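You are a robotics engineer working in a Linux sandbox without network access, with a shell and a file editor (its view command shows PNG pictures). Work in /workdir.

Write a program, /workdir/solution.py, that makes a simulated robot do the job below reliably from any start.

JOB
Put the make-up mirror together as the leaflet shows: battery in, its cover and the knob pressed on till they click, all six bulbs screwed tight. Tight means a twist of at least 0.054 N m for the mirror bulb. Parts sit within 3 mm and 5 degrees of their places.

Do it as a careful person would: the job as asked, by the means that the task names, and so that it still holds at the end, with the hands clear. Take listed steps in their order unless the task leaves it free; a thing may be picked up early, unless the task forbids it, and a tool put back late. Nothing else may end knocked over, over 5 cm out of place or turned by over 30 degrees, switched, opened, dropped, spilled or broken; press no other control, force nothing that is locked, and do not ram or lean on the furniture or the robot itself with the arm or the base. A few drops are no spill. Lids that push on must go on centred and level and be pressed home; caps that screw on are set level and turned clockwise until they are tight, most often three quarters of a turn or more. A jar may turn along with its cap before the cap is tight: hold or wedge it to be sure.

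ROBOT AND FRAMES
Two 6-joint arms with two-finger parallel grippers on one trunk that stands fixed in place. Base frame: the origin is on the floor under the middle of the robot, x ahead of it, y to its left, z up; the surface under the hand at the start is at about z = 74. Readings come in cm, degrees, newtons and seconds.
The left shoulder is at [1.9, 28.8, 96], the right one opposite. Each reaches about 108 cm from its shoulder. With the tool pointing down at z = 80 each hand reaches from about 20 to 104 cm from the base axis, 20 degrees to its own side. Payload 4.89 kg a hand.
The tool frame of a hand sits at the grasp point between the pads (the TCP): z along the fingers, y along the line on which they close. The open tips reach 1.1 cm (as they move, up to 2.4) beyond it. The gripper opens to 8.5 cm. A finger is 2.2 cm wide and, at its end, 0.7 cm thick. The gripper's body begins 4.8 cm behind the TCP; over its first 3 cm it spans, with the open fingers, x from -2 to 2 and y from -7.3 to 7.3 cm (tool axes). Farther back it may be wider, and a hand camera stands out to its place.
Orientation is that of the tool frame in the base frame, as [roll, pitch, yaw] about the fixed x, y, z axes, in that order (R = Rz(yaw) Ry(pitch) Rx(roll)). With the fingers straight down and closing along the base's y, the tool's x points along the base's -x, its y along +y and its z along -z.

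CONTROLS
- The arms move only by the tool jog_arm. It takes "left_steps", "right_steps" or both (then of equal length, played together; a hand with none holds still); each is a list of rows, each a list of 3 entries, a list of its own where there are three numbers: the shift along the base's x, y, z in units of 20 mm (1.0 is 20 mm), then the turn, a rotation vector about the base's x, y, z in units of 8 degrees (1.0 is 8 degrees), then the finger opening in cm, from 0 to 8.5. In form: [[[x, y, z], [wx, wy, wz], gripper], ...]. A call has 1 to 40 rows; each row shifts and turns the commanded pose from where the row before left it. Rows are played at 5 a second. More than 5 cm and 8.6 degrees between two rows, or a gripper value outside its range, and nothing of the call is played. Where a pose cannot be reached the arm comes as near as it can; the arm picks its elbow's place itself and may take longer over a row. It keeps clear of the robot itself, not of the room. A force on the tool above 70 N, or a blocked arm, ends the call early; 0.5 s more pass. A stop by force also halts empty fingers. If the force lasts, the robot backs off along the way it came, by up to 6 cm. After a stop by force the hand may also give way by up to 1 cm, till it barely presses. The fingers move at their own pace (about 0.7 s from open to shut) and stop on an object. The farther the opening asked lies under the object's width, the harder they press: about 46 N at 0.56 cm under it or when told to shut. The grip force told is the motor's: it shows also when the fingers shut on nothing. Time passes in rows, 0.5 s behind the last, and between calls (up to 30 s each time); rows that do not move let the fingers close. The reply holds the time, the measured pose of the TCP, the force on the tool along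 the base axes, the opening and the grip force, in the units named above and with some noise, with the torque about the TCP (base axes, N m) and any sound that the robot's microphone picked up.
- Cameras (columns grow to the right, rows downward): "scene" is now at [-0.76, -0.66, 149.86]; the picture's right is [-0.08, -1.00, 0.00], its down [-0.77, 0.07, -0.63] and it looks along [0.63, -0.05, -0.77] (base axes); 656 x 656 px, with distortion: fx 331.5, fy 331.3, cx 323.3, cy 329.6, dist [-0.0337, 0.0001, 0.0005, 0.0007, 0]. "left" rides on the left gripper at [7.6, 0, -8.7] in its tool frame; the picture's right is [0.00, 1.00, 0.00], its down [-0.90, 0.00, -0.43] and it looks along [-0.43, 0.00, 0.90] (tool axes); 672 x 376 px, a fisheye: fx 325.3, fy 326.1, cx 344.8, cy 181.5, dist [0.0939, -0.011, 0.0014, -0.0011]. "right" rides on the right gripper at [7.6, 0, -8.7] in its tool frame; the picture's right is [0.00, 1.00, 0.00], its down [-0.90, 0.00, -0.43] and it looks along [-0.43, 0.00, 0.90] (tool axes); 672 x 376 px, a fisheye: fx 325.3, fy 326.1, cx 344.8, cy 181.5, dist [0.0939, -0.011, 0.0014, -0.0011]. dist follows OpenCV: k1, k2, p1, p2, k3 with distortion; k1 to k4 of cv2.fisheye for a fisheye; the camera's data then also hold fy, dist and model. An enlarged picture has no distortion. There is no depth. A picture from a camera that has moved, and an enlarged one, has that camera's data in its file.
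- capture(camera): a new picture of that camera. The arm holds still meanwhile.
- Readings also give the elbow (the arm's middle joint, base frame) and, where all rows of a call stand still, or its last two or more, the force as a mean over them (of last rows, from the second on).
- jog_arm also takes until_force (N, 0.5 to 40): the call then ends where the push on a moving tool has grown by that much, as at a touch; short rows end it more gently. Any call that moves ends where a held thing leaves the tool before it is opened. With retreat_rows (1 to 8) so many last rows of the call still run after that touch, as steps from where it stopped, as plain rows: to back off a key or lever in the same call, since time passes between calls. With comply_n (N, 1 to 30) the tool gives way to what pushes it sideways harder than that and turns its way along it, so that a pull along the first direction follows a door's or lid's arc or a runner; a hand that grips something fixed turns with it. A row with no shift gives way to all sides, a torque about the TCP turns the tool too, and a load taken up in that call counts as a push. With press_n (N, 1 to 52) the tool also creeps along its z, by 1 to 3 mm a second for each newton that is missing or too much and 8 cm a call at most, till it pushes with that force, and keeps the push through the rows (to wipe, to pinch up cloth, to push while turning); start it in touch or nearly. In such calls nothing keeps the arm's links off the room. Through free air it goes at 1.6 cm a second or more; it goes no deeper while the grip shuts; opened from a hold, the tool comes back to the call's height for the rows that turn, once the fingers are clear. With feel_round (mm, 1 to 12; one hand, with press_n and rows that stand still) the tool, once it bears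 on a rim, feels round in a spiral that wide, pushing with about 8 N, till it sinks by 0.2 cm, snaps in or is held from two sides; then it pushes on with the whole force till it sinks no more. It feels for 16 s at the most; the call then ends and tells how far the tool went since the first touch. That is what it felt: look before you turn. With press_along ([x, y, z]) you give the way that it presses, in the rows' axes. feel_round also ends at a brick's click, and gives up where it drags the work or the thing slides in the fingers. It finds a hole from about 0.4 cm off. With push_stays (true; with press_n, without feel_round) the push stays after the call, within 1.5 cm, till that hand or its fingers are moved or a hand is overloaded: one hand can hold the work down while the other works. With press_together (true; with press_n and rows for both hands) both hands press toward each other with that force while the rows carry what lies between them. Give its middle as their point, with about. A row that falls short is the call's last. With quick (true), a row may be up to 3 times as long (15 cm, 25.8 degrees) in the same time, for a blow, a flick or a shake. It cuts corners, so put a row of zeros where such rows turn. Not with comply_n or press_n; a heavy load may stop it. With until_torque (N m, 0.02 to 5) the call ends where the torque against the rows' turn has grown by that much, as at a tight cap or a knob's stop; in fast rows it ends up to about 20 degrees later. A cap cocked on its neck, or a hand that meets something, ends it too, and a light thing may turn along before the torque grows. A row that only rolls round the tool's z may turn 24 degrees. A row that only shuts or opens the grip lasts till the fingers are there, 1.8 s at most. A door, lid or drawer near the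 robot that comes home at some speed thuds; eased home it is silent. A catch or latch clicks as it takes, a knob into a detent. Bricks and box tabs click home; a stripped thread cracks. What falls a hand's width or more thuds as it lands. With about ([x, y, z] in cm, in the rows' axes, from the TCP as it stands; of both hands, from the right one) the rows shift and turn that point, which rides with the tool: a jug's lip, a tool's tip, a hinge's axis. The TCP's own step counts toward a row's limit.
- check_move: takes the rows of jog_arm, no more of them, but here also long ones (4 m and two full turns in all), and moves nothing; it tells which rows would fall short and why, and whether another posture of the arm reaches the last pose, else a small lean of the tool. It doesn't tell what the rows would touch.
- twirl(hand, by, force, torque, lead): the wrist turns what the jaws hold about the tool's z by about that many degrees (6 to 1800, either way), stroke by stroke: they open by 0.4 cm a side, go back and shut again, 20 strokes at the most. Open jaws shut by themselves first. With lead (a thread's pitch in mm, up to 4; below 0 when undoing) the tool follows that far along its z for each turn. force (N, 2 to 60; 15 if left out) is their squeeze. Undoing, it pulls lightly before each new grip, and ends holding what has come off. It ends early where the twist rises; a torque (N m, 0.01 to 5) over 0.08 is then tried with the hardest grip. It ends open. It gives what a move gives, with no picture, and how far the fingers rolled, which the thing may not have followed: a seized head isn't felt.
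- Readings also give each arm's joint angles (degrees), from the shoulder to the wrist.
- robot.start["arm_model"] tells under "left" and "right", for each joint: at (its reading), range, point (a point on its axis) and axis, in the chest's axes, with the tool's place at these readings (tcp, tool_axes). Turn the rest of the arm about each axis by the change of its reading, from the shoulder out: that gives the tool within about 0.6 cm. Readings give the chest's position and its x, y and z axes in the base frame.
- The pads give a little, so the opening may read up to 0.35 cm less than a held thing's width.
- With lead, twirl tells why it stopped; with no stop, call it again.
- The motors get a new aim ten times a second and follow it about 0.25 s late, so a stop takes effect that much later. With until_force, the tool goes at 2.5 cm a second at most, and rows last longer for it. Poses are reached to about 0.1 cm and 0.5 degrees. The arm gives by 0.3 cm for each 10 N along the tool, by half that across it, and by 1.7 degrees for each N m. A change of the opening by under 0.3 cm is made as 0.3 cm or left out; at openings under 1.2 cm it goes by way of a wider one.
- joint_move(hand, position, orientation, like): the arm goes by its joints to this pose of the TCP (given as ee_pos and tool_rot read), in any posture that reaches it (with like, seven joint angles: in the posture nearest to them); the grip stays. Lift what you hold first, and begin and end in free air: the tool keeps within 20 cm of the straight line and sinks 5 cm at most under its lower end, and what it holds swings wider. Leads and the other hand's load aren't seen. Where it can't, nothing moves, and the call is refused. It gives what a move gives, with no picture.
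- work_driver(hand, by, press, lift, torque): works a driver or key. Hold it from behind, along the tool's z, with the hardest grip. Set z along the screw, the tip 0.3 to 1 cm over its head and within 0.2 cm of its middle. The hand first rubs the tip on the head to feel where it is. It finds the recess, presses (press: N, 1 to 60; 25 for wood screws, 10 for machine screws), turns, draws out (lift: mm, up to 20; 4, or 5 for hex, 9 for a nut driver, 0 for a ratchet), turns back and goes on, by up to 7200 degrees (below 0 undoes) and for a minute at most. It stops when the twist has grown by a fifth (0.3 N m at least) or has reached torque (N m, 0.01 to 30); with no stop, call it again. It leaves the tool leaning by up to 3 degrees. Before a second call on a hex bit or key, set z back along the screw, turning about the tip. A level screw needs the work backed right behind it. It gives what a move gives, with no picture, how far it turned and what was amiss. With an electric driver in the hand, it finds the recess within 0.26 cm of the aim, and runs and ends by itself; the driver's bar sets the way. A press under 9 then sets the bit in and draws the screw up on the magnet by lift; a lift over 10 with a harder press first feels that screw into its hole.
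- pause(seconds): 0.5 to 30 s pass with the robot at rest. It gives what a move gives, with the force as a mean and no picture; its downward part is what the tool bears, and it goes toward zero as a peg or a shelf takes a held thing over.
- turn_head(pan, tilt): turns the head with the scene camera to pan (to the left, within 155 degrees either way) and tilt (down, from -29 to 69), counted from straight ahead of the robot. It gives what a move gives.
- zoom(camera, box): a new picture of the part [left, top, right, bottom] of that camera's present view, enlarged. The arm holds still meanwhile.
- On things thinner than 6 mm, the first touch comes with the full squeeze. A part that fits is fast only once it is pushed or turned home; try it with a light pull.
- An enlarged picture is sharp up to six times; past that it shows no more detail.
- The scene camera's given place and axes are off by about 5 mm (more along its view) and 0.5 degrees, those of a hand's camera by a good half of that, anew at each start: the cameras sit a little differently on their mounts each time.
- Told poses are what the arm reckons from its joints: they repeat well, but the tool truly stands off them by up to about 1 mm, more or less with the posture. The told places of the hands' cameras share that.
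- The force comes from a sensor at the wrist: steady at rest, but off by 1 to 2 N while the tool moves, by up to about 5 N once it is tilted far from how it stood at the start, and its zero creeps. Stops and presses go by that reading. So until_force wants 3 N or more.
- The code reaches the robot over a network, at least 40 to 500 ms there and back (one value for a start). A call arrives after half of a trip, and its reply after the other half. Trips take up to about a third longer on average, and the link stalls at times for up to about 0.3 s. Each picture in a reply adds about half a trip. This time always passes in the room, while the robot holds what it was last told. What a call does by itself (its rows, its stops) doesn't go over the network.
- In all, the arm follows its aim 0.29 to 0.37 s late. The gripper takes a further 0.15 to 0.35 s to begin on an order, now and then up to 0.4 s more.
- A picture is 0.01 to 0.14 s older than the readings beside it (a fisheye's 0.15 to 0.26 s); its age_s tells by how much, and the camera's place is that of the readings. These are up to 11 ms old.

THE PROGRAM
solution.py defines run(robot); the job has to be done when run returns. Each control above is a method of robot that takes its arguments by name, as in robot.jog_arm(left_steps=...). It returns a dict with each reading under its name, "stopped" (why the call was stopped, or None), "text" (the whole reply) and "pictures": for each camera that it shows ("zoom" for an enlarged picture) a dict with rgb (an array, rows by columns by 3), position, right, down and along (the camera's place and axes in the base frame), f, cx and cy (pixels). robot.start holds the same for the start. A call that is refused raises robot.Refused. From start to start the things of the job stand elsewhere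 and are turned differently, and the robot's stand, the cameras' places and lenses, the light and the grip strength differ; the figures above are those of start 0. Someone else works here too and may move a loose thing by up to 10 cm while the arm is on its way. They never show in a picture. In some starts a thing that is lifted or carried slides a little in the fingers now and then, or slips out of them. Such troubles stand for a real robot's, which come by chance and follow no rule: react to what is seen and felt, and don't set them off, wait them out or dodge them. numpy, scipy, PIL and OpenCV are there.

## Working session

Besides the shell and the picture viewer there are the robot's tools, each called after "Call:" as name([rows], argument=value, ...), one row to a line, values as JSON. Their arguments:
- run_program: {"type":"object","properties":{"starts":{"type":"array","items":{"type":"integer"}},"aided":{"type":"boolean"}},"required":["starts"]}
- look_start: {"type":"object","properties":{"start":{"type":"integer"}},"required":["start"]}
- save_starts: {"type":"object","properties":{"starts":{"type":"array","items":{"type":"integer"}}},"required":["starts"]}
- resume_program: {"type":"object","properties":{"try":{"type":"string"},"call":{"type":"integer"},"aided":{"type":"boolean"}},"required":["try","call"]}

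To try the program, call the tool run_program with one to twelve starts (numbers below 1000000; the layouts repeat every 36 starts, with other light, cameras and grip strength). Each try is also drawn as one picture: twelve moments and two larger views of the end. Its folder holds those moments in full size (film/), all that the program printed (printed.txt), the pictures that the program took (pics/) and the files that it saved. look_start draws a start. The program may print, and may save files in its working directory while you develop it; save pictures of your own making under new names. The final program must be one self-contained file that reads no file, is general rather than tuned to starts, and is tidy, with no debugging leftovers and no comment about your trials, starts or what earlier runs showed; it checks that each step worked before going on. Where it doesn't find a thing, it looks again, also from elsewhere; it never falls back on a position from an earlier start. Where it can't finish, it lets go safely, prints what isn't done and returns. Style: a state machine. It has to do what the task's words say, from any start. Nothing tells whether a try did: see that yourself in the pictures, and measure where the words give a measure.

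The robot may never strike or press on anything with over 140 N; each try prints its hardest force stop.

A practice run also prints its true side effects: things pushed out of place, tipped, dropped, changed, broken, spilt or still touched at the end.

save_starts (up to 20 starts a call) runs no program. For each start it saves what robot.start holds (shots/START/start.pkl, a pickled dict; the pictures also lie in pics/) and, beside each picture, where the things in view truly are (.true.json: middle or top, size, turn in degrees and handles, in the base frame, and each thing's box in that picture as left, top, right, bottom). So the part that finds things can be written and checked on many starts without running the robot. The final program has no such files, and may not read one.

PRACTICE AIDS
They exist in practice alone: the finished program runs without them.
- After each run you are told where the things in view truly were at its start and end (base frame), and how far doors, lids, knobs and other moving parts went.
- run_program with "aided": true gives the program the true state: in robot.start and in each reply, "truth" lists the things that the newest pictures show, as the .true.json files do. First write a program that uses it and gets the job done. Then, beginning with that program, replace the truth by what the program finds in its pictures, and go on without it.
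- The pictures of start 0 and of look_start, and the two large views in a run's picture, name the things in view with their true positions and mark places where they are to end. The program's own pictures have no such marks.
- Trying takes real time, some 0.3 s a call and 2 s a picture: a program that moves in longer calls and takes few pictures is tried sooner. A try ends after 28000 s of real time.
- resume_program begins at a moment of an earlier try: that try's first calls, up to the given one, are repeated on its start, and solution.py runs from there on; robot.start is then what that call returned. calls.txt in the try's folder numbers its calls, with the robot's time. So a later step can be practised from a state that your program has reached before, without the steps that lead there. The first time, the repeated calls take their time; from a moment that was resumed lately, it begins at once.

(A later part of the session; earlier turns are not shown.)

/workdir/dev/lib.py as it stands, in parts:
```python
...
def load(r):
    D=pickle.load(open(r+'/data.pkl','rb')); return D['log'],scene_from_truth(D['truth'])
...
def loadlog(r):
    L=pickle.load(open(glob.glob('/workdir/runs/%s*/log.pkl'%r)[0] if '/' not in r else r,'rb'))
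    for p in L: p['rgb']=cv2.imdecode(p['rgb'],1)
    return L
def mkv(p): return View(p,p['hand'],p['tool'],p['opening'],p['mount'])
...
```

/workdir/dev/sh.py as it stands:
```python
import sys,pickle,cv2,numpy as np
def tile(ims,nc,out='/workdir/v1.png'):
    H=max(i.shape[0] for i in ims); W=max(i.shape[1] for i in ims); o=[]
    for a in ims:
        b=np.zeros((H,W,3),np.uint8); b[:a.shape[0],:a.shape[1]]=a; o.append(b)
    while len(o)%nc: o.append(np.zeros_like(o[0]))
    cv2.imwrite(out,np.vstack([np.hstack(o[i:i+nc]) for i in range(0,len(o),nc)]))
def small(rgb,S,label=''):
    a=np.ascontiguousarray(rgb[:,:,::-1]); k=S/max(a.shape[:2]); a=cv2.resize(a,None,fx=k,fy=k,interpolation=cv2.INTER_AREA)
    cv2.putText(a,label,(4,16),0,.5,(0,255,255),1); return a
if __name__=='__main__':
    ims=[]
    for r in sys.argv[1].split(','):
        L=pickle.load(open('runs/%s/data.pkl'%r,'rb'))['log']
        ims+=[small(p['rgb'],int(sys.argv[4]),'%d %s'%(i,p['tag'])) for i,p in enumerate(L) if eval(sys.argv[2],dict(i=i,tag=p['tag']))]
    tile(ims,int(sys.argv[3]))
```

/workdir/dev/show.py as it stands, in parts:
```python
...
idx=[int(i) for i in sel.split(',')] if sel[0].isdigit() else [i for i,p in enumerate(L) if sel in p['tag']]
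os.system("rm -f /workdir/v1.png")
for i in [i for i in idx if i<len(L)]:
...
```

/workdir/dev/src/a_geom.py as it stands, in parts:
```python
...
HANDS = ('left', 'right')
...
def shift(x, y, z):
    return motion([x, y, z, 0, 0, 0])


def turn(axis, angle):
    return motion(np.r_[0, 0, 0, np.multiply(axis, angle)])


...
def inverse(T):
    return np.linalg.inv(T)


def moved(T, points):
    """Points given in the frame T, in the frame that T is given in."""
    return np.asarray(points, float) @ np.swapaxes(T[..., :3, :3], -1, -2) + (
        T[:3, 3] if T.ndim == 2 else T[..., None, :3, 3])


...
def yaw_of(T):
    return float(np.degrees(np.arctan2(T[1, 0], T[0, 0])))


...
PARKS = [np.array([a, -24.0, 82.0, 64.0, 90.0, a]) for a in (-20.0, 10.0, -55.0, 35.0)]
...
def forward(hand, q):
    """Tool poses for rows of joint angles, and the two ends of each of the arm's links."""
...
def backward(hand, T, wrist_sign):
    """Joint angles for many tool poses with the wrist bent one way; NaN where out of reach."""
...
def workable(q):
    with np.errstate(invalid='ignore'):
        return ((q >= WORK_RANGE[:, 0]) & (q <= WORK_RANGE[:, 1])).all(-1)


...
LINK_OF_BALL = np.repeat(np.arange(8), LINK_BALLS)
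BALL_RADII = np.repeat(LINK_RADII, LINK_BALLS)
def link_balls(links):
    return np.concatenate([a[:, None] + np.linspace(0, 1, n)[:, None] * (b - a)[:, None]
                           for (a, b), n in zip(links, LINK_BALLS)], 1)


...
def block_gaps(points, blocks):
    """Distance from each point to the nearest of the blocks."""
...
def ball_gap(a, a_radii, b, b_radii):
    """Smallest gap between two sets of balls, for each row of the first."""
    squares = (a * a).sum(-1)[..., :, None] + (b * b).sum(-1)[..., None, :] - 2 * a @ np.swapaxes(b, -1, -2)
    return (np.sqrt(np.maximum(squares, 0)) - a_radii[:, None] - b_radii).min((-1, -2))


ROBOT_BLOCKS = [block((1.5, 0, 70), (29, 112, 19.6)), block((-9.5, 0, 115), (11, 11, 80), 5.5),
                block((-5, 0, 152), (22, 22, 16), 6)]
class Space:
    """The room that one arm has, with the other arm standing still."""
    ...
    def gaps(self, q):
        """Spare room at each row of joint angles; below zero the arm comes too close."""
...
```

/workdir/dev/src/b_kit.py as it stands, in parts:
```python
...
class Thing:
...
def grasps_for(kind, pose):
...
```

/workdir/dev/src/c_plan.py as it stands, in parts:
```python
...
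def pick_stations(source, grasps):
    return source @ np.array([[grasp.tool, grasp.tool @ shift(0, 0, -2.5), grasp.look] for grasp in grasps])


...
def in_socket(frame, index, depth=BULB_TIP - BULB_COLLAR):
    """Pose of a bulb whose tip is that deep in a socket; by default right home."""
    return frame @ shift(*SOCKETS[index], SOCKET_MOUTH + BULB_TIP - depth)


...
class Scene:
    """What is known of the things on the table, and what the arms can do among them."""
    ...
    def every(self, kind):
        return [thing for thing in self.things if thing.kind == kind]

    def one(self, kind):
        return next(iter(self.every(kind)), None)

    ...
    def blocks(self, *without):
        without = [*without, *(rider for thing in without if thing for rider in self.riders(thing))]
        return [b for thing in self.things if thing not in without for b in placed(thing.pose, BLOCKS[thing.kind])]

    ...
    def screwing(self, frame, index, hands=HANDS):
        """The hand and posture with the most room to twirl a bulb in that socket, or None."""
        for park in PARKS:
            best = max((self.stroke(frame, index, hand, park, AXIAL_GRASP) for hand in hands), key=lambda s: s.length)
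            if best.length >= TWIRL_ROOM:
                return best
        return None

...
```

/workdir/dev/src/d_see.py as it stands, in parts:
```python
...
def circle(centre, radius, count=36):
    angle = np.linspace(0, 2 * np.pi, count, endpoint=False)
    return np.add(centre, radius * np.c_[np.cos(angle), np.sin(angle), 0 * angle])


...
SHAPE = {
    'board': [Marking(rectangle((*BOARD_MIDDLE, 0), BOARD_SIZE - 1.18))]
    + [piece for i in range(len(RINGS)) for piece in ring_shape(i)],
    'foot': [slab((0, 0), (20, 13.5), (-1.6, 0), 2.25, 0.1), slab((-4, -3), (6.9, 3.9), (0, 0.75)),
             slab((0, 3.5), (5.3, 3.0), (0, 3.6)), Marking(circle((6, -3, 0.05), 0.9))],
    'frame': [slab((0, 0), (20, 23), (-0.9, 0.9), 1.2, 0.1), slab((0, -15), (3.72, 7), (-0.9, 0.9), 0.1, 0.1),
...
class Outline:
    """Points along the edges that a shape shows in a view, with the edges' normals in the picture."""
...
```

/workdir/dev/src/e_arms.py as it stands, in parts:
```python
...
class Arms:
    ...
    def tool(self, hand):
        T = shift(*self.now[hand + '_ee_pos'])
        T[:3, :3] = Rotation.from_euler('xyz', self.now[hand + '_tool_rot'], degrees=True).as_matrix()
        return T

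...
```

```bash
cd /workdir; cat > /tmp/st.py <<'EOF'
import glob,re,sys
for d in sorted(glob.glob('/workdir/runs/%s*'%sys.argv[1])):
    out=[];cur=None
    for l in open(d+'/notes.txt'):
        w=l.split()
        if len(w)<4: continue
        if w[2]=='stroke': cur=['s%s L%d'%(w[3],float(w[6]))]; out.append(cur)
        elif w[2]=='in': cur.append('in %s%s %s'%(w[3],'!' if w[5]=='True' else '',w[6]))
        elif w[2]=='turned': cur.append('t %s F%s'%(w[3],w[5])); cur.append('P')
        elif w[2]=='pull': cur[-1]+=' %.1f'%float(w[4]); last=w[3]
        elif w[2]=='twirled':
            m=re.search(r'\[(.*?)\] ',l).group(1); n=[int(x) for x in re.findall(r'\d+',m)]
            cur.append('@%s tw %d %s'%(last,sum(n),n[-2:]))
    print(d.split('_')[-1]); 
    for c in out: print('   ',' | '.join(c))
EOF
python /tmp/st.py 018 | cut -c1-130
```

```text
start0
    s0 L330 | in 0.38! -0.21 | t 0.56 F0.87 | P 1.2 2.2 | @0.32 tw 638 [38, 0]
    s1 L330 | in 0.34! 0.21 | t 0.61 F-2.94 | P 4.3 | @0.53 tw 639 [38, 1]
    s2 L330 | in 0.55 1.88 | t 0.72 F0.90 | P -0.9 0.6 1.4 2.3 | @0.30 tw 620 [19, 1]
    s3 L330 | in 0.49 0.66 | t 0.70 F1.70 | P -0.4 1.1 0.8 3.2 | @0.27 tw 646 [38, 8]
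    s4 L330 | in 0.61 0.87 | t 0.84 F0.76 | P -0.3 1.1 3.1 | @0.53 tw 620 [19, 1]
    s5 L330 | in 0.59 0.98 | t 0.81 F1.48 | P -0.7 1.1 4.0 | @0.53 tw 639 [38, 1]
start1
    s0 L330 | in 0.39! 0.61 | t 0.53 F-0.12 | P 1.2 1.6 4.2 | @0.29 tw 640 [39, 1]
    s1 L330 | in 0.46 1.31 | t 0.65 F-0.71 | P 2.0 | @0.58 tw 640 [39, 1]
    s2 L330 | in 0.63 2.55 | t 0.84 F1.09 | P -0.2 0.3 1.9 3.9 | @0.45 tw 630 [29, 1]
    s3 L330 | in 0.56 0.93 | t 0.77 F2.05 | P -0.2 0.2 0.8 2.8 | @0.37 tw 640 [39, 1]
    s4 L330 | in 0.68 0.63 | t 0.84 F0.38 | P -0.0 1.2 2.7 | @0.53 tw 640 [39, 1]
    s5 L330 | in 0.52 1.35 | t 0.82 F1.34 | P -1.0 -0.1 2.4 | @0.45 tw 630 [29, 1]
start11
    s0 L330 | in 0.28! -0.20 | t 0.51 F3.16 | P -0.7 1.0 2.4 | @0.28 tw 637 [37, 0]
    s1 L330 | in 0.28! 0.79 | t 0.58 F-0.15 | P 0.9 2.5
start13
    s0 L330 | in 0.46 2.69 | t 0.80 F1.84 | P -0.5 0.2 2.3 | @0.53 tw 638 [38, 0]
    s1 L330 | in 0.46! 0.20 | t 0.70 F4.30 | P -0.3 1.5 2.7
start17
    s0 L330 | in 0.35! 0.73 | t 0.58 F3.59 | P -1.2 -0.3 2.9 | @0.32 tw 640 [39, 1]
    s1 L180 | in 0.42 2.03 | t 0.67 F2.37 | P -0.3 0.0 2.1 | @0.40 tw 679 [78, 1]
    s2 L330 | in 0.27! 1.12 | t 0.55 F2.08 | P -1.2 0.5 2.4 | @0.29 tw 640 [39, 1]
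    s3 L315 | in 0.39! -0.09 | t 0.70 F0.56 | P -0.1 2.3 | @0.51 tw 640 [39, 1]
    s4 L225 | in 0.59 2.01 | t 0.91 F1.26 | P 0.0 0.1 0.1 1.8 2.9 | @0.30 tw 640 [39, 1]
    s5 L315 | in 0.60 1.24 | t 0.92 F1.60 | P -0.1 -0.1 0.2 0.6 1.7 1.5 2.5 | @0.10 tw 646 [45, 1]
start19
    s0 L330 | in 0.45 3.31 | t 0.68 F3.97 | P -0.5 1.0 1.5 5.5 | @0.36 tw 639 [38, 1]
    s1 L330 | in 0.38! 0.04 | t 0.53 F2.06 | P -0.2 1.4 4.2 | @0.30 tw 639 [38, 1]
    s2 L315 | in 0.66 0.00 | t 0.70 F2.18 | P -0.4 0.5 2.4 | @0.43 tw 629 [28, 1]
    s3 L315 | in 0.65 0.96 | t 0.74 F2.33 | P -1.8 -0.7 2.4 | @0.50 tw 639 [38, 1]
    s4 L330 | in 0.76 0.56 | t 0.91 F1.08 | P -0.1 0.5 2.4 | @0.62 tw 629 [28, 1]
start2
    s0 L270 | in 0.26! 0.90 | t 0.54 F3.38 | P -0.6 0.2 4.1 | @0.33 tw 640 [39, 1]
    s1 L150 | in 0.53 2.11 | t 0.66 F2.86 | P -1.0 0.8 2.0 5.0 | @0.36 tw 730 [9, 1]
    s2 L315 | in 0.53 0.89 | t 0.84 F0.16 | P 0.9 2.3 | @0.67 tw 640 [39, 1]
    s3 L180 | in 0.54! 0.51 | t 0.73 F1.06 | P -0.2 2.3 | @0.57 tw 680 [79, 1]
    s4 L315 | in 0.48! 0.27 | t 0.73 F0.77 | P -0.1 1.5 4.9 | @0.54 tw 641 [40, 1]
    s5 L315 | in 0.68 0.61 | t 0.85 F2.25 | P -1.6 -1.7 -1.8 -1.8 -1.7 -1.7 -1.8 -1.8
    s5 L315 | in 0.52 0.01 | t 0.52 F0.03 | P -0.0 0.0 0.1 0.1 0.1 0.1 0.1 0.1
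    s5 L135 | in 0.28! 5.20 | t 0.38 F5.75 | P -4.2 -2.2 -1.3 -0.1 0.2 0.1 0.1 0.0
    s5 L135 | in 0.11! 4.40
    s5 L135 | in 0.63 1.91 | t 0.85 F0.48 | P -0.1 0.1 0.3 0.1 0.6 0.6 0.4 0.5
    s5 L150
start3
    s0 L330 | in 0.41 3.21 | t 0.66 F1.52 | P 0.8 2.4 | @0.44 tw 637 [37, 0]
    s1 L330 | in 0.50 2.39 | t 0.70 F0.07 | P 2.0 | @0.60 tw 638 [38, 0]
    s2 L330 | in 0.50 1.80 | t 0.74 F-0.74 | P 2.1 | @0.64 tw 628 [28, 0]
    s3 L330 | in 0.52 1.61 | t 0.70 F2.57 | P -1.6 -0.0 0.6 2.0 5.2 | @0.18 tw 638 [38, 0]
    s4 L330 | in 0.61 0.90 | t 0.85 F0.55 | P 0.2 1.4 3.1 | @0.52 tw 623 [23, 0]
    s5 L330 | in 0.67 0.83 | t 0.84 F1.81 | P -1.2 0.1 2.5 | @0.57 tw 629 [28, 1]
start4
    s0 L330 | in 0.43 1.32 | t 0.65 F1.97 | P -0.4 0.5 2.7 | @0.44 tw 641 [40, 1]
    s1 L330 | in 0.43! 0.54 | t 0.60 F2.53 | P -0.2 1.8 3.9 | @0.36 tw 641 [40, 1]
    s2 L330 | in 0.52 0.96 | t 0.77 F0.03 | P 0.9 1.1 2.0 | @0.46 tw 631 [30, 1]
    s3 L330 | in 0.55 0.49 | t 0.71 F2.35 | P -0.9 0.0 0.8 4.0 | @0.38 tw 663 [62, 1]
    s4 L330 | in 0.57 1.57 | t 0.77 F1.36 | P -0.2 1.7 2.9 | @0.54 tw 631 [30, 1]
    s5 L330 | in 0.63 1.18 | t 0.83 F1.11 | P -0.6 -0.2 2.1 | @0.53 tw 641 [40, 1]
start5
    s0 L330 | in 0.45 2.42 | t 0.65 F1.69 | P -0.5 0.5 3.0 | @0.43 tw 638 [38, 0]
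    s1 L330 | in 0.51 2.48 | t 0.69 F2.16 | P 0.3 2.5 | @0.60 tw 638 [38, 0]
    s2 L330 | in 0.55 1.04 | t 0.73 F1.75 | P 0.0 0.4 1.8 3.1 | @0.32 tw 639 [38, 1]
    s3 L330 | in 0.77 0.12 | t 0.85 F2.83 | P -1.2 0.2 3.2 | @0.68 tw 677 [76, 1]
    s4 L330 | in 0.66 1.35 | t 0.89 F1.52 | P -1.0 0.6 2.3 | @0.58 tw 628 [28, 0]
start6
    s0 L330 | in 0.37 2.57 | t 0.67 F2.02 | P -0.3 1.2 2.1 | @0.48 tw 639 [39, 0]
    s1 L180 | in 0.41! -3.00 | t 0.55 F-1.65 | P 1.6 3.1 | @0.39 tw 677 [77, 0]
    s2 L330 | in 0.34! 0.94 | t 0.62 F-0.24 | P 0.6 1.5 2.6 | @0.34 tw 629 [29, 0]
    s3 L315 | in 0.53 1.77 | t 0.86 F1.21 | P 0.4 1.6 2.5 | @0.54 tw 639 [39, 0]
    s4 L225 | in 0.62 1.25 | t 0.95 F1.33 | P -1.1 -0.8 0.5 2.3 | @0.51 tw 639 [39, 0]
    s5 L255 | in 0.63! 0.70 | t 0.88 F2.11 | P -1.3 0.8 1.0 1.6 1.6 1.9 1.9 3.4 | @-0.10 tw 644 [44, 0]
start8
```

```bash
cd /workdir; cat >> dev/lib.py <<'EOF'
def state(r,n=None):
    S=pickle.load(open(glob.glob('/workdir/runs/%s/states.pkl'%r)[0],'rb')); d=pickle.loads(S[max(S) if n is None else n])
    sc=Scene(); sc.things=[Thing(**t) for t in d['things']]; return sc,d
def parts(sp,q):
    T,links=forward(sp.hand,q); arm=link_balls(links); balls=np.concatenate([arm,moved(T,sp.tool[:,:3])],1)
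    radii=np.r_[BALL_RADII,sp.tool[:,3]]; link=np.r_[LINK_OF_BALL,np.full(len(sp.tool),8)]
    own=lambda a,b: ball_gap(balls[:,a],radii[a],balls[:,b],radii[b])
    free=link>=2; room=block_gaps(balls[:,free],sp.blocks)-(radii+1.6*(link<8))[free]
    rob=block_gaps(balls[:,free],ROBOT_BLOCKS)-(radii+1.6*(link<8))[free]
    return dict(room=room.min(1),link=link[free][room.argmin(1)],robot=rob.min(1),own52=own(link>=5,link<=2)-3.3,own834=own(link==8,(link==3)|(link==4))-2,other=ball_gap(balls,radii,sp.other,sp.other_radii)-3.5)
EOF
cat > /tmp/a.py <<'EOF'
exec(open('/workdir/dev/lib.py').read())
for r,st in (('018_start11',210),('018_start13',285)):
    sc,d=state(r); fr=sc.one('frame')
    for back in (0,2,4):
        T=in_socket(fr.pose,1,.55)@turn(Z,-(st+45+240))@inverse(d['hold'])@shift(0,0,-back)
        q=backward('left',T,-1)[0]; print(q,parts(Space('left',sc.blocks(),PARKS[0],4.9),q))
    print(sc.screwing(fr.pose,1))
print(parts(Space('left',[],PARKS[0],3.4),np.array([50.28,18.7,106.06,28.29,-154.95,-71.92])))
EOF
python /tmp/a.py; cat dev/e4.py | head -60
```

```text
[ -45.43   20.05  154.74   85.36  -43.51 -119.54] {'room': array([0.59]), 'link': array([8]), 'robot': array([7.77]), 'own52': array([4.29]), 'own834': array([14.2]), 'other': array([42.86])}
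[ -50.53   19.56  158.41   88.6   -38.41 -119.45] {'room': array([0.59]), 'link': array([8]), 'robot': array([6.11]), 'own52': array([1.88]), 'own834': array([14.54]), 'other': array([44.])}
[ -57.04   19.61  162.36   92.71  -31.89 -119.32] {'room': array([1.29]), 'link': array([8]), 'robot': array([4.58]), 'own52': array([-0.73]), 'own834': array([14.92]), 'other': array([45.56])}
Stroke(hand='left', park=array([-20., -24.,  82.,  64.,  90., -20.]), sign=-1.0, start=np.float64(285.0), length=np.float64(330.0))
[ -56.52   20.14  154.34   85.25  -34.27 -119.  ] {'room': array([0.58]), 'link': array([8]), 'robot': array([6.98]), 'own52': array([4.51]), 'own834': array([14.79]), 'other': array([45.44])}
[ -62.16   19.63  157.83   88.37  -28.64 -118.85] {'room': array([0.59]), 'link': array([8]), 'robot': array([5.38]), 'own52': array([2.26]), 'own834': array([15.08]), 'other': array([46.86])}
[ -69.1    19.57  161.52   92.27  -21.69 -118.55] {'room': array([1.32]), 'link': array([8]), 'robot': array([3.92]), 'own52': array([-0.18]), 'own834': array([15.37]), 'other': array([48.7])}
Stroke(hand='left', park=array([-20., -24.,  82.,  64.,  90., -20.]), sign=-1.0, start=np.float64(285.0), length=np.float64(330.0))
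{'room': array([9.12]), 'link': array([3]), 'robot': array([9.12]), 'own52': array([25.17]), 'own834': array([0.82]), 'other': array([16.15])}
def jpath(b,h,qa,qb,g=None):
    n=int(np.abs(np.array(qb)-qa).max()/3)+2; rows=[]
    p0,R0=b.pose(h)
    for t in np.linspace(0,1,n)[1:]:
        p,R,_=fk(h,qa+(np.array(qb)-qa)*t)
        rows.append([((p-p0)/2).tolist(),(Rot.from_matrix(R@R0.T).as_rotvec(degrees=True)/8).tolist(),b.g[h]]); p0,R0=p,R
    for i in range(0,len(rows),40): b.call('jog_arm',**{h+'_steps':rows[i:i+40]})
    b.show(h,'jpath %s'%np.round(qb,1))
def chk(b,h,p,R,tag=''):
    p0,R0=b.pose(h)
    r=b.robot.check_move(**{h+'_steps':[[((p-p0)/2).tolist(),(Rot.from_matrix(R@R0.T).as_rotvec(degrees=True)/8).tolist(),b.g[h]]]})
    print(tag,p,ik(h,p,R,True),r['text'][:300])
def run(robot):
    b=B(robot); h='left'
    b.move('right',[45,-35,105])
    # through the wrist singularity by rows
    qb=ik(h,np.array([48,58,104.]),frame([1,0,0],UP),True); print(qb)
    jpath(b,h,q6(b.r,h),qb)
    for y in (50.2,65.8):
        for z in (102.7,94.9,87.1):
            for x in (48,46,44):
                chk(b,h,np.array([x,y,z]),frame([1,0,0],UP))
    for y in (25.8,10.2):
        for z in (87.1,):
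            for x in (43,41,39):
                chk(b,h,np.array([x,y,z]),frame([1,0,0],UP))
    b.cap('scene')
    jpath(b,h,q6(b.r,h),ik(h,np.array([48,20,100.]),down(180),False))
    # look at the left gripper from the right hand
    for az in (180,90):
      b.move(h,[48,20,100],down(az))
      p,R=lookpose([48,20,106],38,90,35); b.move('right',p,R)
      for g in (8.5,3.4):
        grip(b,h,g); q=b.zoom('right',[205,41,485,321]); q['other']=b.pose(h)
    b.save()
```

```bash
cd /workdir; grep -B7 -A3 "SETBACK raise_frame" runs/018_start8/notes.txt | cut -c1-220; for s in 6 17 19; do echo == $s; grep -B4 -A4 "SETBACK stand_bulbs the bulb cannot be made" runs/018_start$s/notes.txt | cut -c1-240; done
```

```text
416 c202 held frame 0.81 0.80 [-0.13 -0.02 0.05 0.01 -0.17 -0.06] [-0.14 -0.02 0.06 0.01 -0.21 -0.07] |fra err [-0.09 0.03 0.01] tilt 90/89 |fra err [-0.08 0.02 -0.00] tilt 90/89 #47
416 c202 base foot 0.67 [0.44 -0.43 0.00 0.00 0.00 -0.08] |foo err [0.42 -0.40 -0.00] tilt 0/0 #48
421 c206 above [-0.30 -1.50 -2.00] |fra err [-0.17 0.01 -0.00] tilt 90/89
423 c207 lowered 3.26 [-0.60 -2.20 -0.80] [] |fra err [-0.12 0.08 -0.04] tilt 90/89
434 c208 felt -0.17 [-0.57 0.47 -0.17 0.33 0.69 -0.10] [-0.50 -1.90 -0.10] [] |fra err [-0.07 0.07 -0.07] tilt 89/89
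440 c211 let go [-0.70 -1.70 1.30] [] |fra err [0.48 -0.44 -0.00] tilt 90/89
440 c212 placed frame 0.70 0.80 [-0.69 0.70 -0.05 -0.91 -0.41 -0.02] |fra err [-0.29 0.20 -0.06] tilt 90/90 #49
440 c212 SETBACK raise_frame the frame did not stay in its place
445 c215 find again frame 0.26 |fra err [-5.21 0.46 -15.10] tilt 90/0 #50
449 c217 find again frame 0.30 |fra err [15.49 19.05 -12.70] tilt 90/0 #51
453 c219 find again frame 0.36 |fra err [3.87 -3.82 -15.10] tilt 90/0 #52
== 6
511 c227 take bulb right 2.72 1.20 1.00 -20.00 ('ring', 4)
522 c230 again bulb 0.71 [-0.03 0.07 -0.06 -5.48 -1.92 1.09] |bul err [-0.00 0.12 -0.04] tilt 90/87 #54
533 c236 gripped bulb 3.41 16.70 [-2.70 -3.60 8.90]
543 c239 held bulb 0.20 0.22 [-0.15 0.02 -0.07 1.41 -0.51 -1.98] [-0.50 0.01 0.22 0.79 7.23 -1.57] |bul err [-0.02 0.23 0.09] tilt 2/2 |bul err [-0.03 0.55 0.22] tilt 2/7 #55
543 c239 SETBACK stand_bulbs the bulb cannot be made out between the fingers
545 c241 held bulb 0.20 0.21 [-0.18 0.02 -0.04 0.65 1.72 -0.46] [-0.29 0.02 0.04 -0.17 7.79 -0.07] |bul err [-0.02 0.24 0.09] tilt 3/2 |bul err [-0.04 0.28 0.15] tilt 3/8 #56
545 c241 SETBACK recover the bulb cannot be made out between the fingers
548 c243 held bulb 0.20 0.21 [-0.11 0.03 -0.06 1.18 0.14 -1.73] [-0.40 0.02 0.18 0.83 7.53 -1.68] |bul err [0.01 0.17 -0.01] tilt 2/2 |bul err [0.01 0.42 0.11] tilt 2/7 #57
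548 c243 SETBACK recover the bulb cannot be made out between the fingers
== 17
297 c154 take bulb left 1.32 0.70 1.00 -20.00 ('ring', 1)
306 c157 again bulb 0.73 [0.04 -0.09 -0.15 -0.86 -2.86 2.41] |bul err [0.02 -0.02 -0.09] tilt 90/90 #37
312 c160 gripped bulb 3.31 19.40 [0.20 1.50 0.40]
321 c163 held bulb 0.19 0.20 [-0.01 0.04 0.01 1.72 1.13 -2.38] [-0.41 0.04 0.40 0.40 7.77 -0.95] |bul err [0.06 0.06 0.00] tilt 0/3 |bul err [0.05 0.51 0.13] tilt 0/7 #38
321 c163 SETBACK stand_bulbs the bulb cannot be made out between the fingers
323 c165 held bulb 0.20 0.24 [-0.04 0.02 0.01 0.91 2.98 -1.62] [-0.34 0.02 0.30 0.53 9.63 -1.00] |bul err [0.03 0.06 0.00] tilt 0/3 |bul err [0.03 0.36 0.11] tilt 0/9 #39
323 c165 SETBACK recover the bulb cannot be made out between the fingers
325 c167 held bulb 0.20 0.22 [-0.00 0.02 -0.01 1.75 1.05 -2.46] [-0.35 0.02 0.31 1.09 8.07 -2.34] |bul err [-0.00 0.06 -0.01] tilt 0/3 |bul err [0.01 0.41 0.11] tilt 0/8 #40
325 c167 SETBACK recover the bulb cannot be made out between the fingers
== 19
230 c114 take bulb left 0.27 0.05 1.00 -20.00 ('ring', 1)
238 c117 again bulb 0.51 [0.20 -0.14 0.18 -14.61 -8.85 20.73] |bul err [-1.55 -0.59 -0.53] tilt 90/48 #28
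245 c120 gripped bulb 3.59 18.10 [-0.90 1.00 1.20]
251 c123 held bulb 0.27 0.13 [0.09 -0.03 0.07 5.39 2.63 -5.56] [-0.21 -0.01 -0.98 2.46 -0.72 -1.95] |bul err [-0.79 0.10 -1.63] tilt 138/8 |bul err [-1.04 0.42 -0.64] tilt 138/3 #29
251 c123 SETBACK stand_bulbs the bulb cannot be made out between the fingers
253 c125 held bulb 0.21 0.22 [0.09 -0.03 -0.01 2.00 2.12 -2.09] [0.01 -0.01 0.11 2.61 3.49 -2.41] |bul err [-0.80 0.23 -1.60] tilt 138/3 |bul err [-0.71 0.17 -1.64] tilt 138/4 #30
253 c125 SETBACK recover the bulb cannot be made out between the fingers
255 c127 held bulb 0.29 0.17 [0.04 -0.03 0.06 5.68 -0.03 -5.44] [-0.14 0.01 -1.07 4.73 -11.38 -3.30] |bul err [-0.76 0.10 -1.62] tilt 138/7 |bul err [-1.05 0.42 -0.63] tilt 138/12 #31
255 c127 SETBACK recover the bulb cannot be made out between the fingers
```

```bash
cd /workdir; cat > dev/show2.py <<'EOF'
exec(open('/workdir/dev/lib.py').read())
S=int(sys.argv[1]); cols=int(sys.argv[2]); ims=[]; cache={}
os.system("rm -f /workdir/v1.png")
for a in sys.argv[3:]:
    r,idx=a.split(':'); L=cache.setdefault(r,None) or loadlog(r); cache[r]=L
    for i in idx.split(','):
        raw=i.endswith('r'); i=int(i.rstrip('r')); p=L[i]; v=mkv(p); k=S/max(p['rgb'].shape[:2])
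        im=cv2.resize(p['rgb'][:,:,::-1],None,fx=k,fy=k,interpolation=cv2.INTER_AREA if k<1 else cv2.INTER_CUBIC); im=(255*(im/255.)**.75).astype(np.uint8)
        for kind,T in ([] if raw else p['items'][:1]):
            for u in Outline(v,SHAPE[kind],T,(),200).pixels: cv2.circle(im,tuple(int(round(x)) for x in (u+.5)*k-.5),1 if S>450 else 0,(0,0,255),-1)
        cv2.putText(im,'%s %d %s'%(r[-2:],i,p['tag'][:30]),(4,16),0,.5,(0,255,255),1)
        ims.append(cv2.copyMakeBorder(im,0,max(S-im.shape[0],0),0,max(S-im.shape[1],0),0)[:S,:S])
tile(ims,cols)
EOF
python dev/show2.py 500 3 018_start8:48 018_start6:55 018_start17:38 018_start19:28,29 018_start2:23
```

```text
(no output)
```

View /workdir/v1.png

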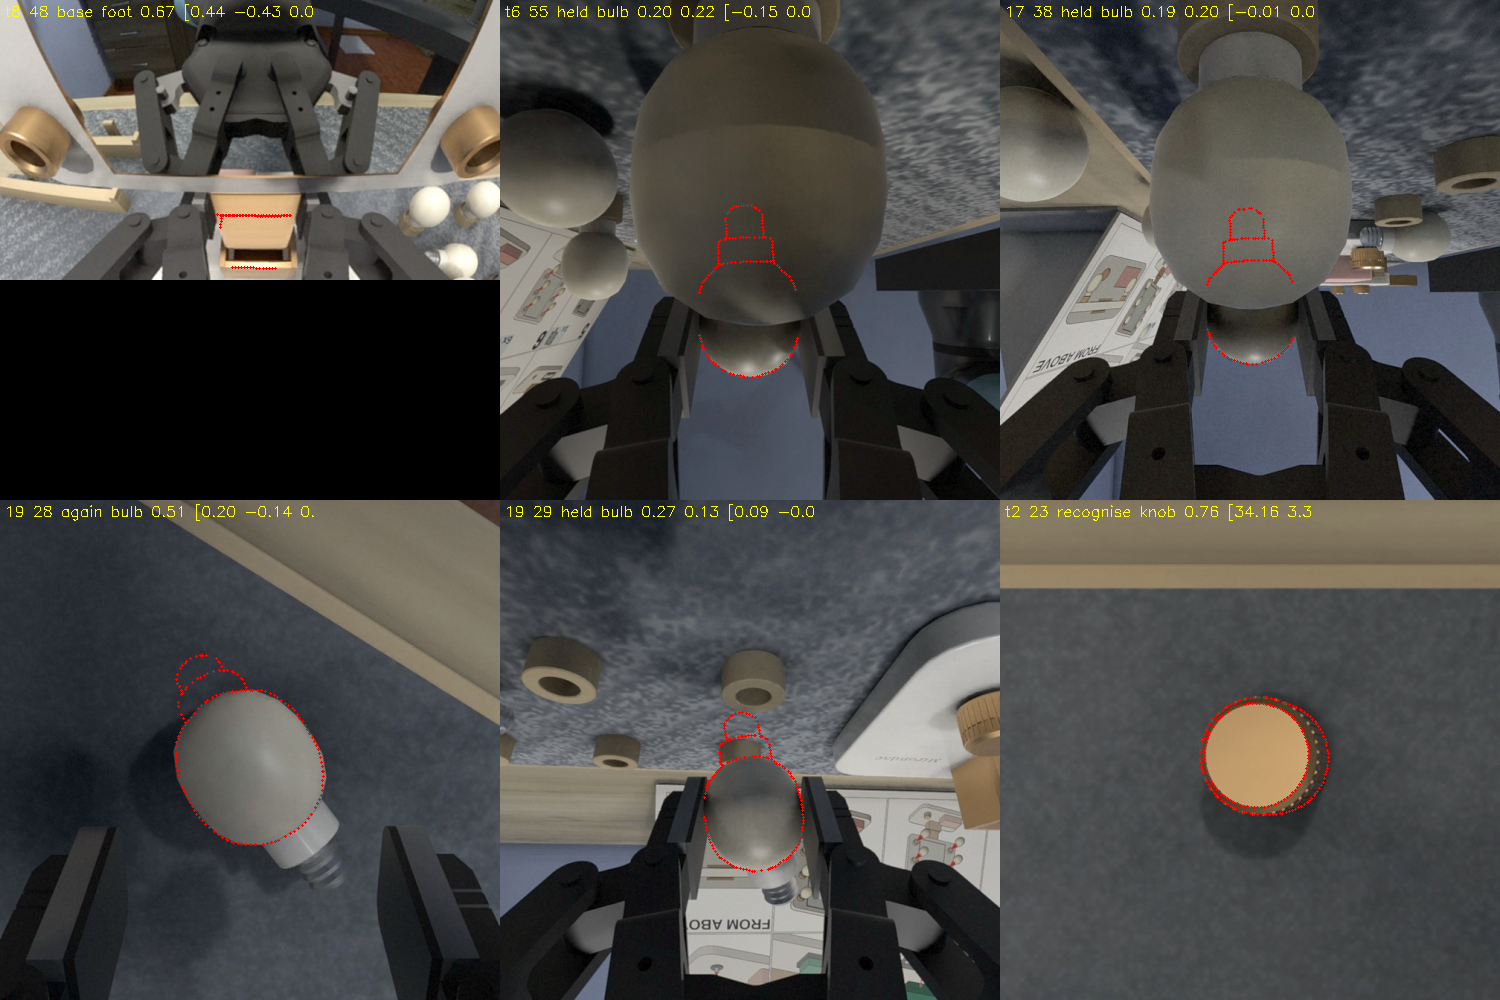

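```bash
cd /workdir; grep -n "bulb" runs/018_start19/notes.txt | grep "recog" | head -8 | cut -c1-160; grep -B3 -A4 "SETBACK stand_bulbs the bulb lies diff" runs/018_start5/notes.txt | cut -c1-200;  grep  "take bulb" runs/018_start5/notes.txt | head -8; grep -A12 "had to be set down" runs/018_start19/notes.txt | cut -c1-180; for s in 0 1 2 3 4 5 6 8 11 13 17 19; do grep "again bulb" runs/018_start$s/notes.txt | grep -v "tilt 0/" | awk '{printf "%s ",$5}'; echo; done
```

```text
7:54 c24 recognise bulb 0.73 [61.03 -34.46 75.84]@170 |bul err [-0.03 0.04 0.03] tilt 70/69 #3
8:54 c25 recognise bulb 0.66 [95.08 -3.38 76.54]@141 |bul err [-0.17 0.05 0.09] tilt 90/93 #4
9:54 c26 recognise bulb 0.69 [61.67 -18.88 76.45]@-113 |bul err [-0.13 -0.02 -0.05] tilt 90/90 #5
10:54 c27 recognise bulb 0.58 [59.41 -25.31 76.43]@70 |bul err [-0.10 -0.11 -0.09] tilt 90/88 #6
11:54 c28 recognise bulb 0.66 [63.29 6.98 76.53]@53 |bul err [-0.11 -0.00 -0.02] tilt 88/86 #7
12:54 c29 recognise bulb 0.18 [74.63 4.40 76.40]@-102 |bul err [12.70 -3.26 -0.48] tilt 88/63 #8
15:64 c33 recognise bulb 0.47 [54.87 -7.54 76.36]@73 |bul err [-1.84 -0.07 -0.61] tilt 90/56 #11
68:274 c136 recognise bulb 0.77 [73.42 -18.62 76.48]@-116 |bul err [-0.10 0.01 -0.04] tilt 90/88 #34
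233 c106 press 23 [0.06 0.00 -0.19 0.42 -0.40 -0.12] [-6.40 2.20 23.30] ['heard: snap']
236 c108 take bulb right 0.35 0.05 1.00 -20.00 ('ring', 4)
255 c113 again bulb 0.73 [0.17 0.08 -0.18 1.88 6.76 0.95] |bul err [0.02 0.07 -0.10] tilt 90/82 #28
255 c113 SETBACK stand_bulbs the bulb lies differently from what was planned for
255 c113 take bulb left 0.36 0.05 1.00 -20.00 ('ring', 5)
272 c117 again bulb 0.63 [0.15 0.02 -0.19 -15.68 6.45 11.32] |bul err [0.08 -0.08 0.05] tilt 69/68 #29
280 c120 gripped bulb 3.37 16.90 [1.10 -0.10 0.20]
288 c123 held bulb 0.50 0.51 [0.03 0.07 0.14 0.44 0.61 0.04] [0.01 0.07 0.18 0.31 0.98 -0.02] |bul err [-0.02 0.12 -0.02] tilt 2/0 |bul err [0.01 0.11 -0.04] tilt 2/1 #30
236 c108 take bulb right 0.35 0.05 1.00 -20.00 ('ring', 4)
255 c113 take bulb left 0.36 0.05 1.00 -20.00 ('ring', 5)
303 c131 take bulb right 0.44 0.15 1.00 -20.00 ('ring', 1)
350 c148 take bulb right 0.47 0.05 1.00 -20.00 ('ring', 0)
391 c165 take bulb right 0.75 0.40 1.00 -20.00 ('ring', 5)
435 c182 take bulb right 2.65 1.20 1.00 -20.00 ('ring', 3)
542 c224 take bulb left 0.00 0.00 1.00 -20.00 ('ring', 3)
732 c279 take bulb left 0.00 0.00 1.00 -20.00 ('ring', 5)
265 c132 SETBACK recover the bulb had to be set down
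274 c135 survey [15.49 -1.93] #33
274 c136 recognise bulb 0.77 [73.42 -18.62 76.48]@-116 |bul err [-0.10 0.01 -0.04] tilt 90/88 #34
274 c136 take bulb left 0.28 0.05 1.00 -20.00 ('ring', 3)
283 c140 again bulb 0.70 [-0.01 0.05 0.02 2.37 -0.71 0.08] |bul err [-0.04 0.11 0.02] tilt 70/66 #35
290 c143 gripped bulb 3.33 17.00 [-0.80 0.30 1.80]
296 c146 held bulb 0.47 0.47 [0.04 0.02 0.01 -0.36 2.09 0.19] [0.04 0.02 0.01 -0.35 2.30 0.20] |bul err [-0.09 -0.03 0.01] tilt 3/2 |bul err [-0.09 -0.03 0.01] tilt 3/2 #36
296 c146 base board 0.79 [-0.11 -0.08 0.00 0.00 0.00 -0.05] #37
302 c150 above [0.00 0.50 -2.80] |bul err [-0.00 -0.09 0.04] tilt 1/0
305 c151 lowered 0.00 [-0.60 1.00 0.80] [] |bul err [-0.07 -0.09 -0.02] tilt 0/0
310 c153 let go [0.50 0.30 -4.10] [] |bul err [-0.10 -0.03 -0.02] tilt 0/0
310 c154 placed bulb 0.65 0.03 [-0.03 -0.00 -0.02 0.27 -0.31 0.17] |bul err [-0.12 -0.03 -0.04] tilt 0/0 #38
310 c154 take bulb right 0.45 0.05 1.00 -20.00 ('ring', 1)
0.71 0.65 0.72 0.75 0.71 0.74 0.80 0.69 
0.70 0.74 0.78 0.74 0.78 0.76 
0.71 0.81 0.73 0.67 0.74 0.75 0.65 0.71 0.73 0.15 
0.73 0.76 0.76 0.70 0.68 0.70 0.81 0.70 
0.10 0.78 0.79 0.76 0.71 0.71 0.67 
0.73 0.63 0.73 0.71 0.74 0.73 
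0.66 0.06 0.71 0.77 0.75 0.71 0.72 0.72 
0.63 0.73 0.67 0.75 0.67 
0.01 0.79 0.74 0.77 0.73 
0.71 0.69 0.76 0.72 0.72 0.75 0.76 
0.68 0.25 0.70 0.73 0.70 0.69 0.76 
0.51 0.70 0.70 0.73 0.77 0.60 0.74 0.73 
```

```bash
cd /workdir; cat > /tmp/a.py <<'EOF'
exec(open('/workdir/dev/lib.py').read())
for r,n in (('018_start5',200),('018_start19',230)):
    sc,d=state(r,n); B=sc.one('board').pose
    print(r,[(t.kind,t.place) for t in sc.things if t.kind in ('bulb','frame')])
    print('leaflet',(inverse(B)@sc.one('leaflet').pose)[:3,3],yaw_of(inverse(B)@sc.one('leaflet').pose))
    for b in sc.every('bulb'):
        if b.place is None:
            l=inverse(B)@b.pose; print('bulb',l[:3,3],l[:3,2])
            gs=grasps_for('bulb',b.pose)
            for h in HANDS:
                sp=Space(h,sc.blocks(b),PARKS[0],4.9)
                for sg in (1,-1):
                    st=pick_stations(b.pose,gs); q=backward(h,st,sg).reshape(-1,3,6); ok=workable(q).all(1)
                    if ok.any():
                        g=np.array([sp.gaps(q[ok,i]) for i in range(3)]).T; k=np.argsort(-g.min(1))[:3]
                        print(h,sg,ok.sum(),g[k],[round(gs[i].dislike,2) for i in np.flatnonzero(ok)[k]])
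EOF
python /tmp/a.py
```

```text
018_start5 [('frame', None), ('bulb', ('ring', 1)), ('bulb', ('ring', 2)), ('bulb', ('ring', 3)), ('bulb', ('ring', 5)), ('bulb', ('ring', 0)), ('bulb', None)]
leaflet [-0.91 26.   -0.8 ] -0.25950804969317515
bulb [ 6.09 14.78  0.94] [ 0.98 -0.19  0.03]
left 1 41 [[-0.33  0.69  1.35]
 [-0.33  0.69  1.35]
 [-0.36  1.39  3.48]] [4.55, 2.55, 2.05]
right 1 72 [[-0.33  0.69  1.35]
 [-0.33  0.69  1.35]
 [-0.36  1.39  3.48]] [4.55, 2.55, 2.05]
right -1 30 [[-0.47  1.01  2.08]
 [-0.53  0.51  0.6 ]
 [-0.59  0.45  1.24]] [1.0, 0.9, 3.7]
018_start19 [('frame', None), ('bulb', ('ring', 3)), ('bulb', ('ring', 2)), ('bulb', None), ('bulb', ('ring', 4)), ('bulb', ('ring', 1)), ('bulb', None)]
leaflet [ 0.82 25.68 -0.8 ] 0.14558925966419511
bulb [27.52 -2.5   1.65] [ 0.37 -0.93 -0.  ]
left 1 70 [[-0.08  0.55  2.11]
 [-0.08  0.55  2.11]
 [-0.17  0.89  2.68]] [3.4, 1.4, 1.2]
left -1 52 [[-0.08  0.55  2.11]
 [-0.08  0.55  2.11]
 [-0.17  0.89  2.68]] [1.4, 3.4, 3.2]
right 1 108 [[-0.08  0.55  2.11]
 [-0.08  0.55  2.11]
 [-0.17  0.89  2.68]] [1.4, 3.4, 1.2]
right -1 74 [[-0.08  0.55  2.  ]
 [-0.08  0.55  2.11]
 [-0.17  0.89  0.89]] [1.4, 3.4, 1.2]
bulb [19.04  5.64  1.68] [ 0.33 -0.94  0.02]
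left 1 46 [[-0.67  0.54  3.15]
 [-0.71  0.26  2.94]
 [-0.72 -0.17  0.1 ]] [4.55, 4.2, 3.9]
left -1 28 [[-1.09 -0.89 -0.16]
 [-1.16 -0.93  1.14]
 [-1.17 -0.49  0.99]] [1.0, 0.9, 1.4]
right 1 104 [[-0.67  0.54  3.15]
 [-0.67  0.54  3.15]
 [-0.71  0.26  2.94]] [4.55, 2.55, 2.2]
right -1 60 [[-1.09 -0.89 -0.16]
 [-1.12 -0.8   0.59]
 [-1.13 -0.29  0.55]] [1.0, 1.5, 3.2]
```

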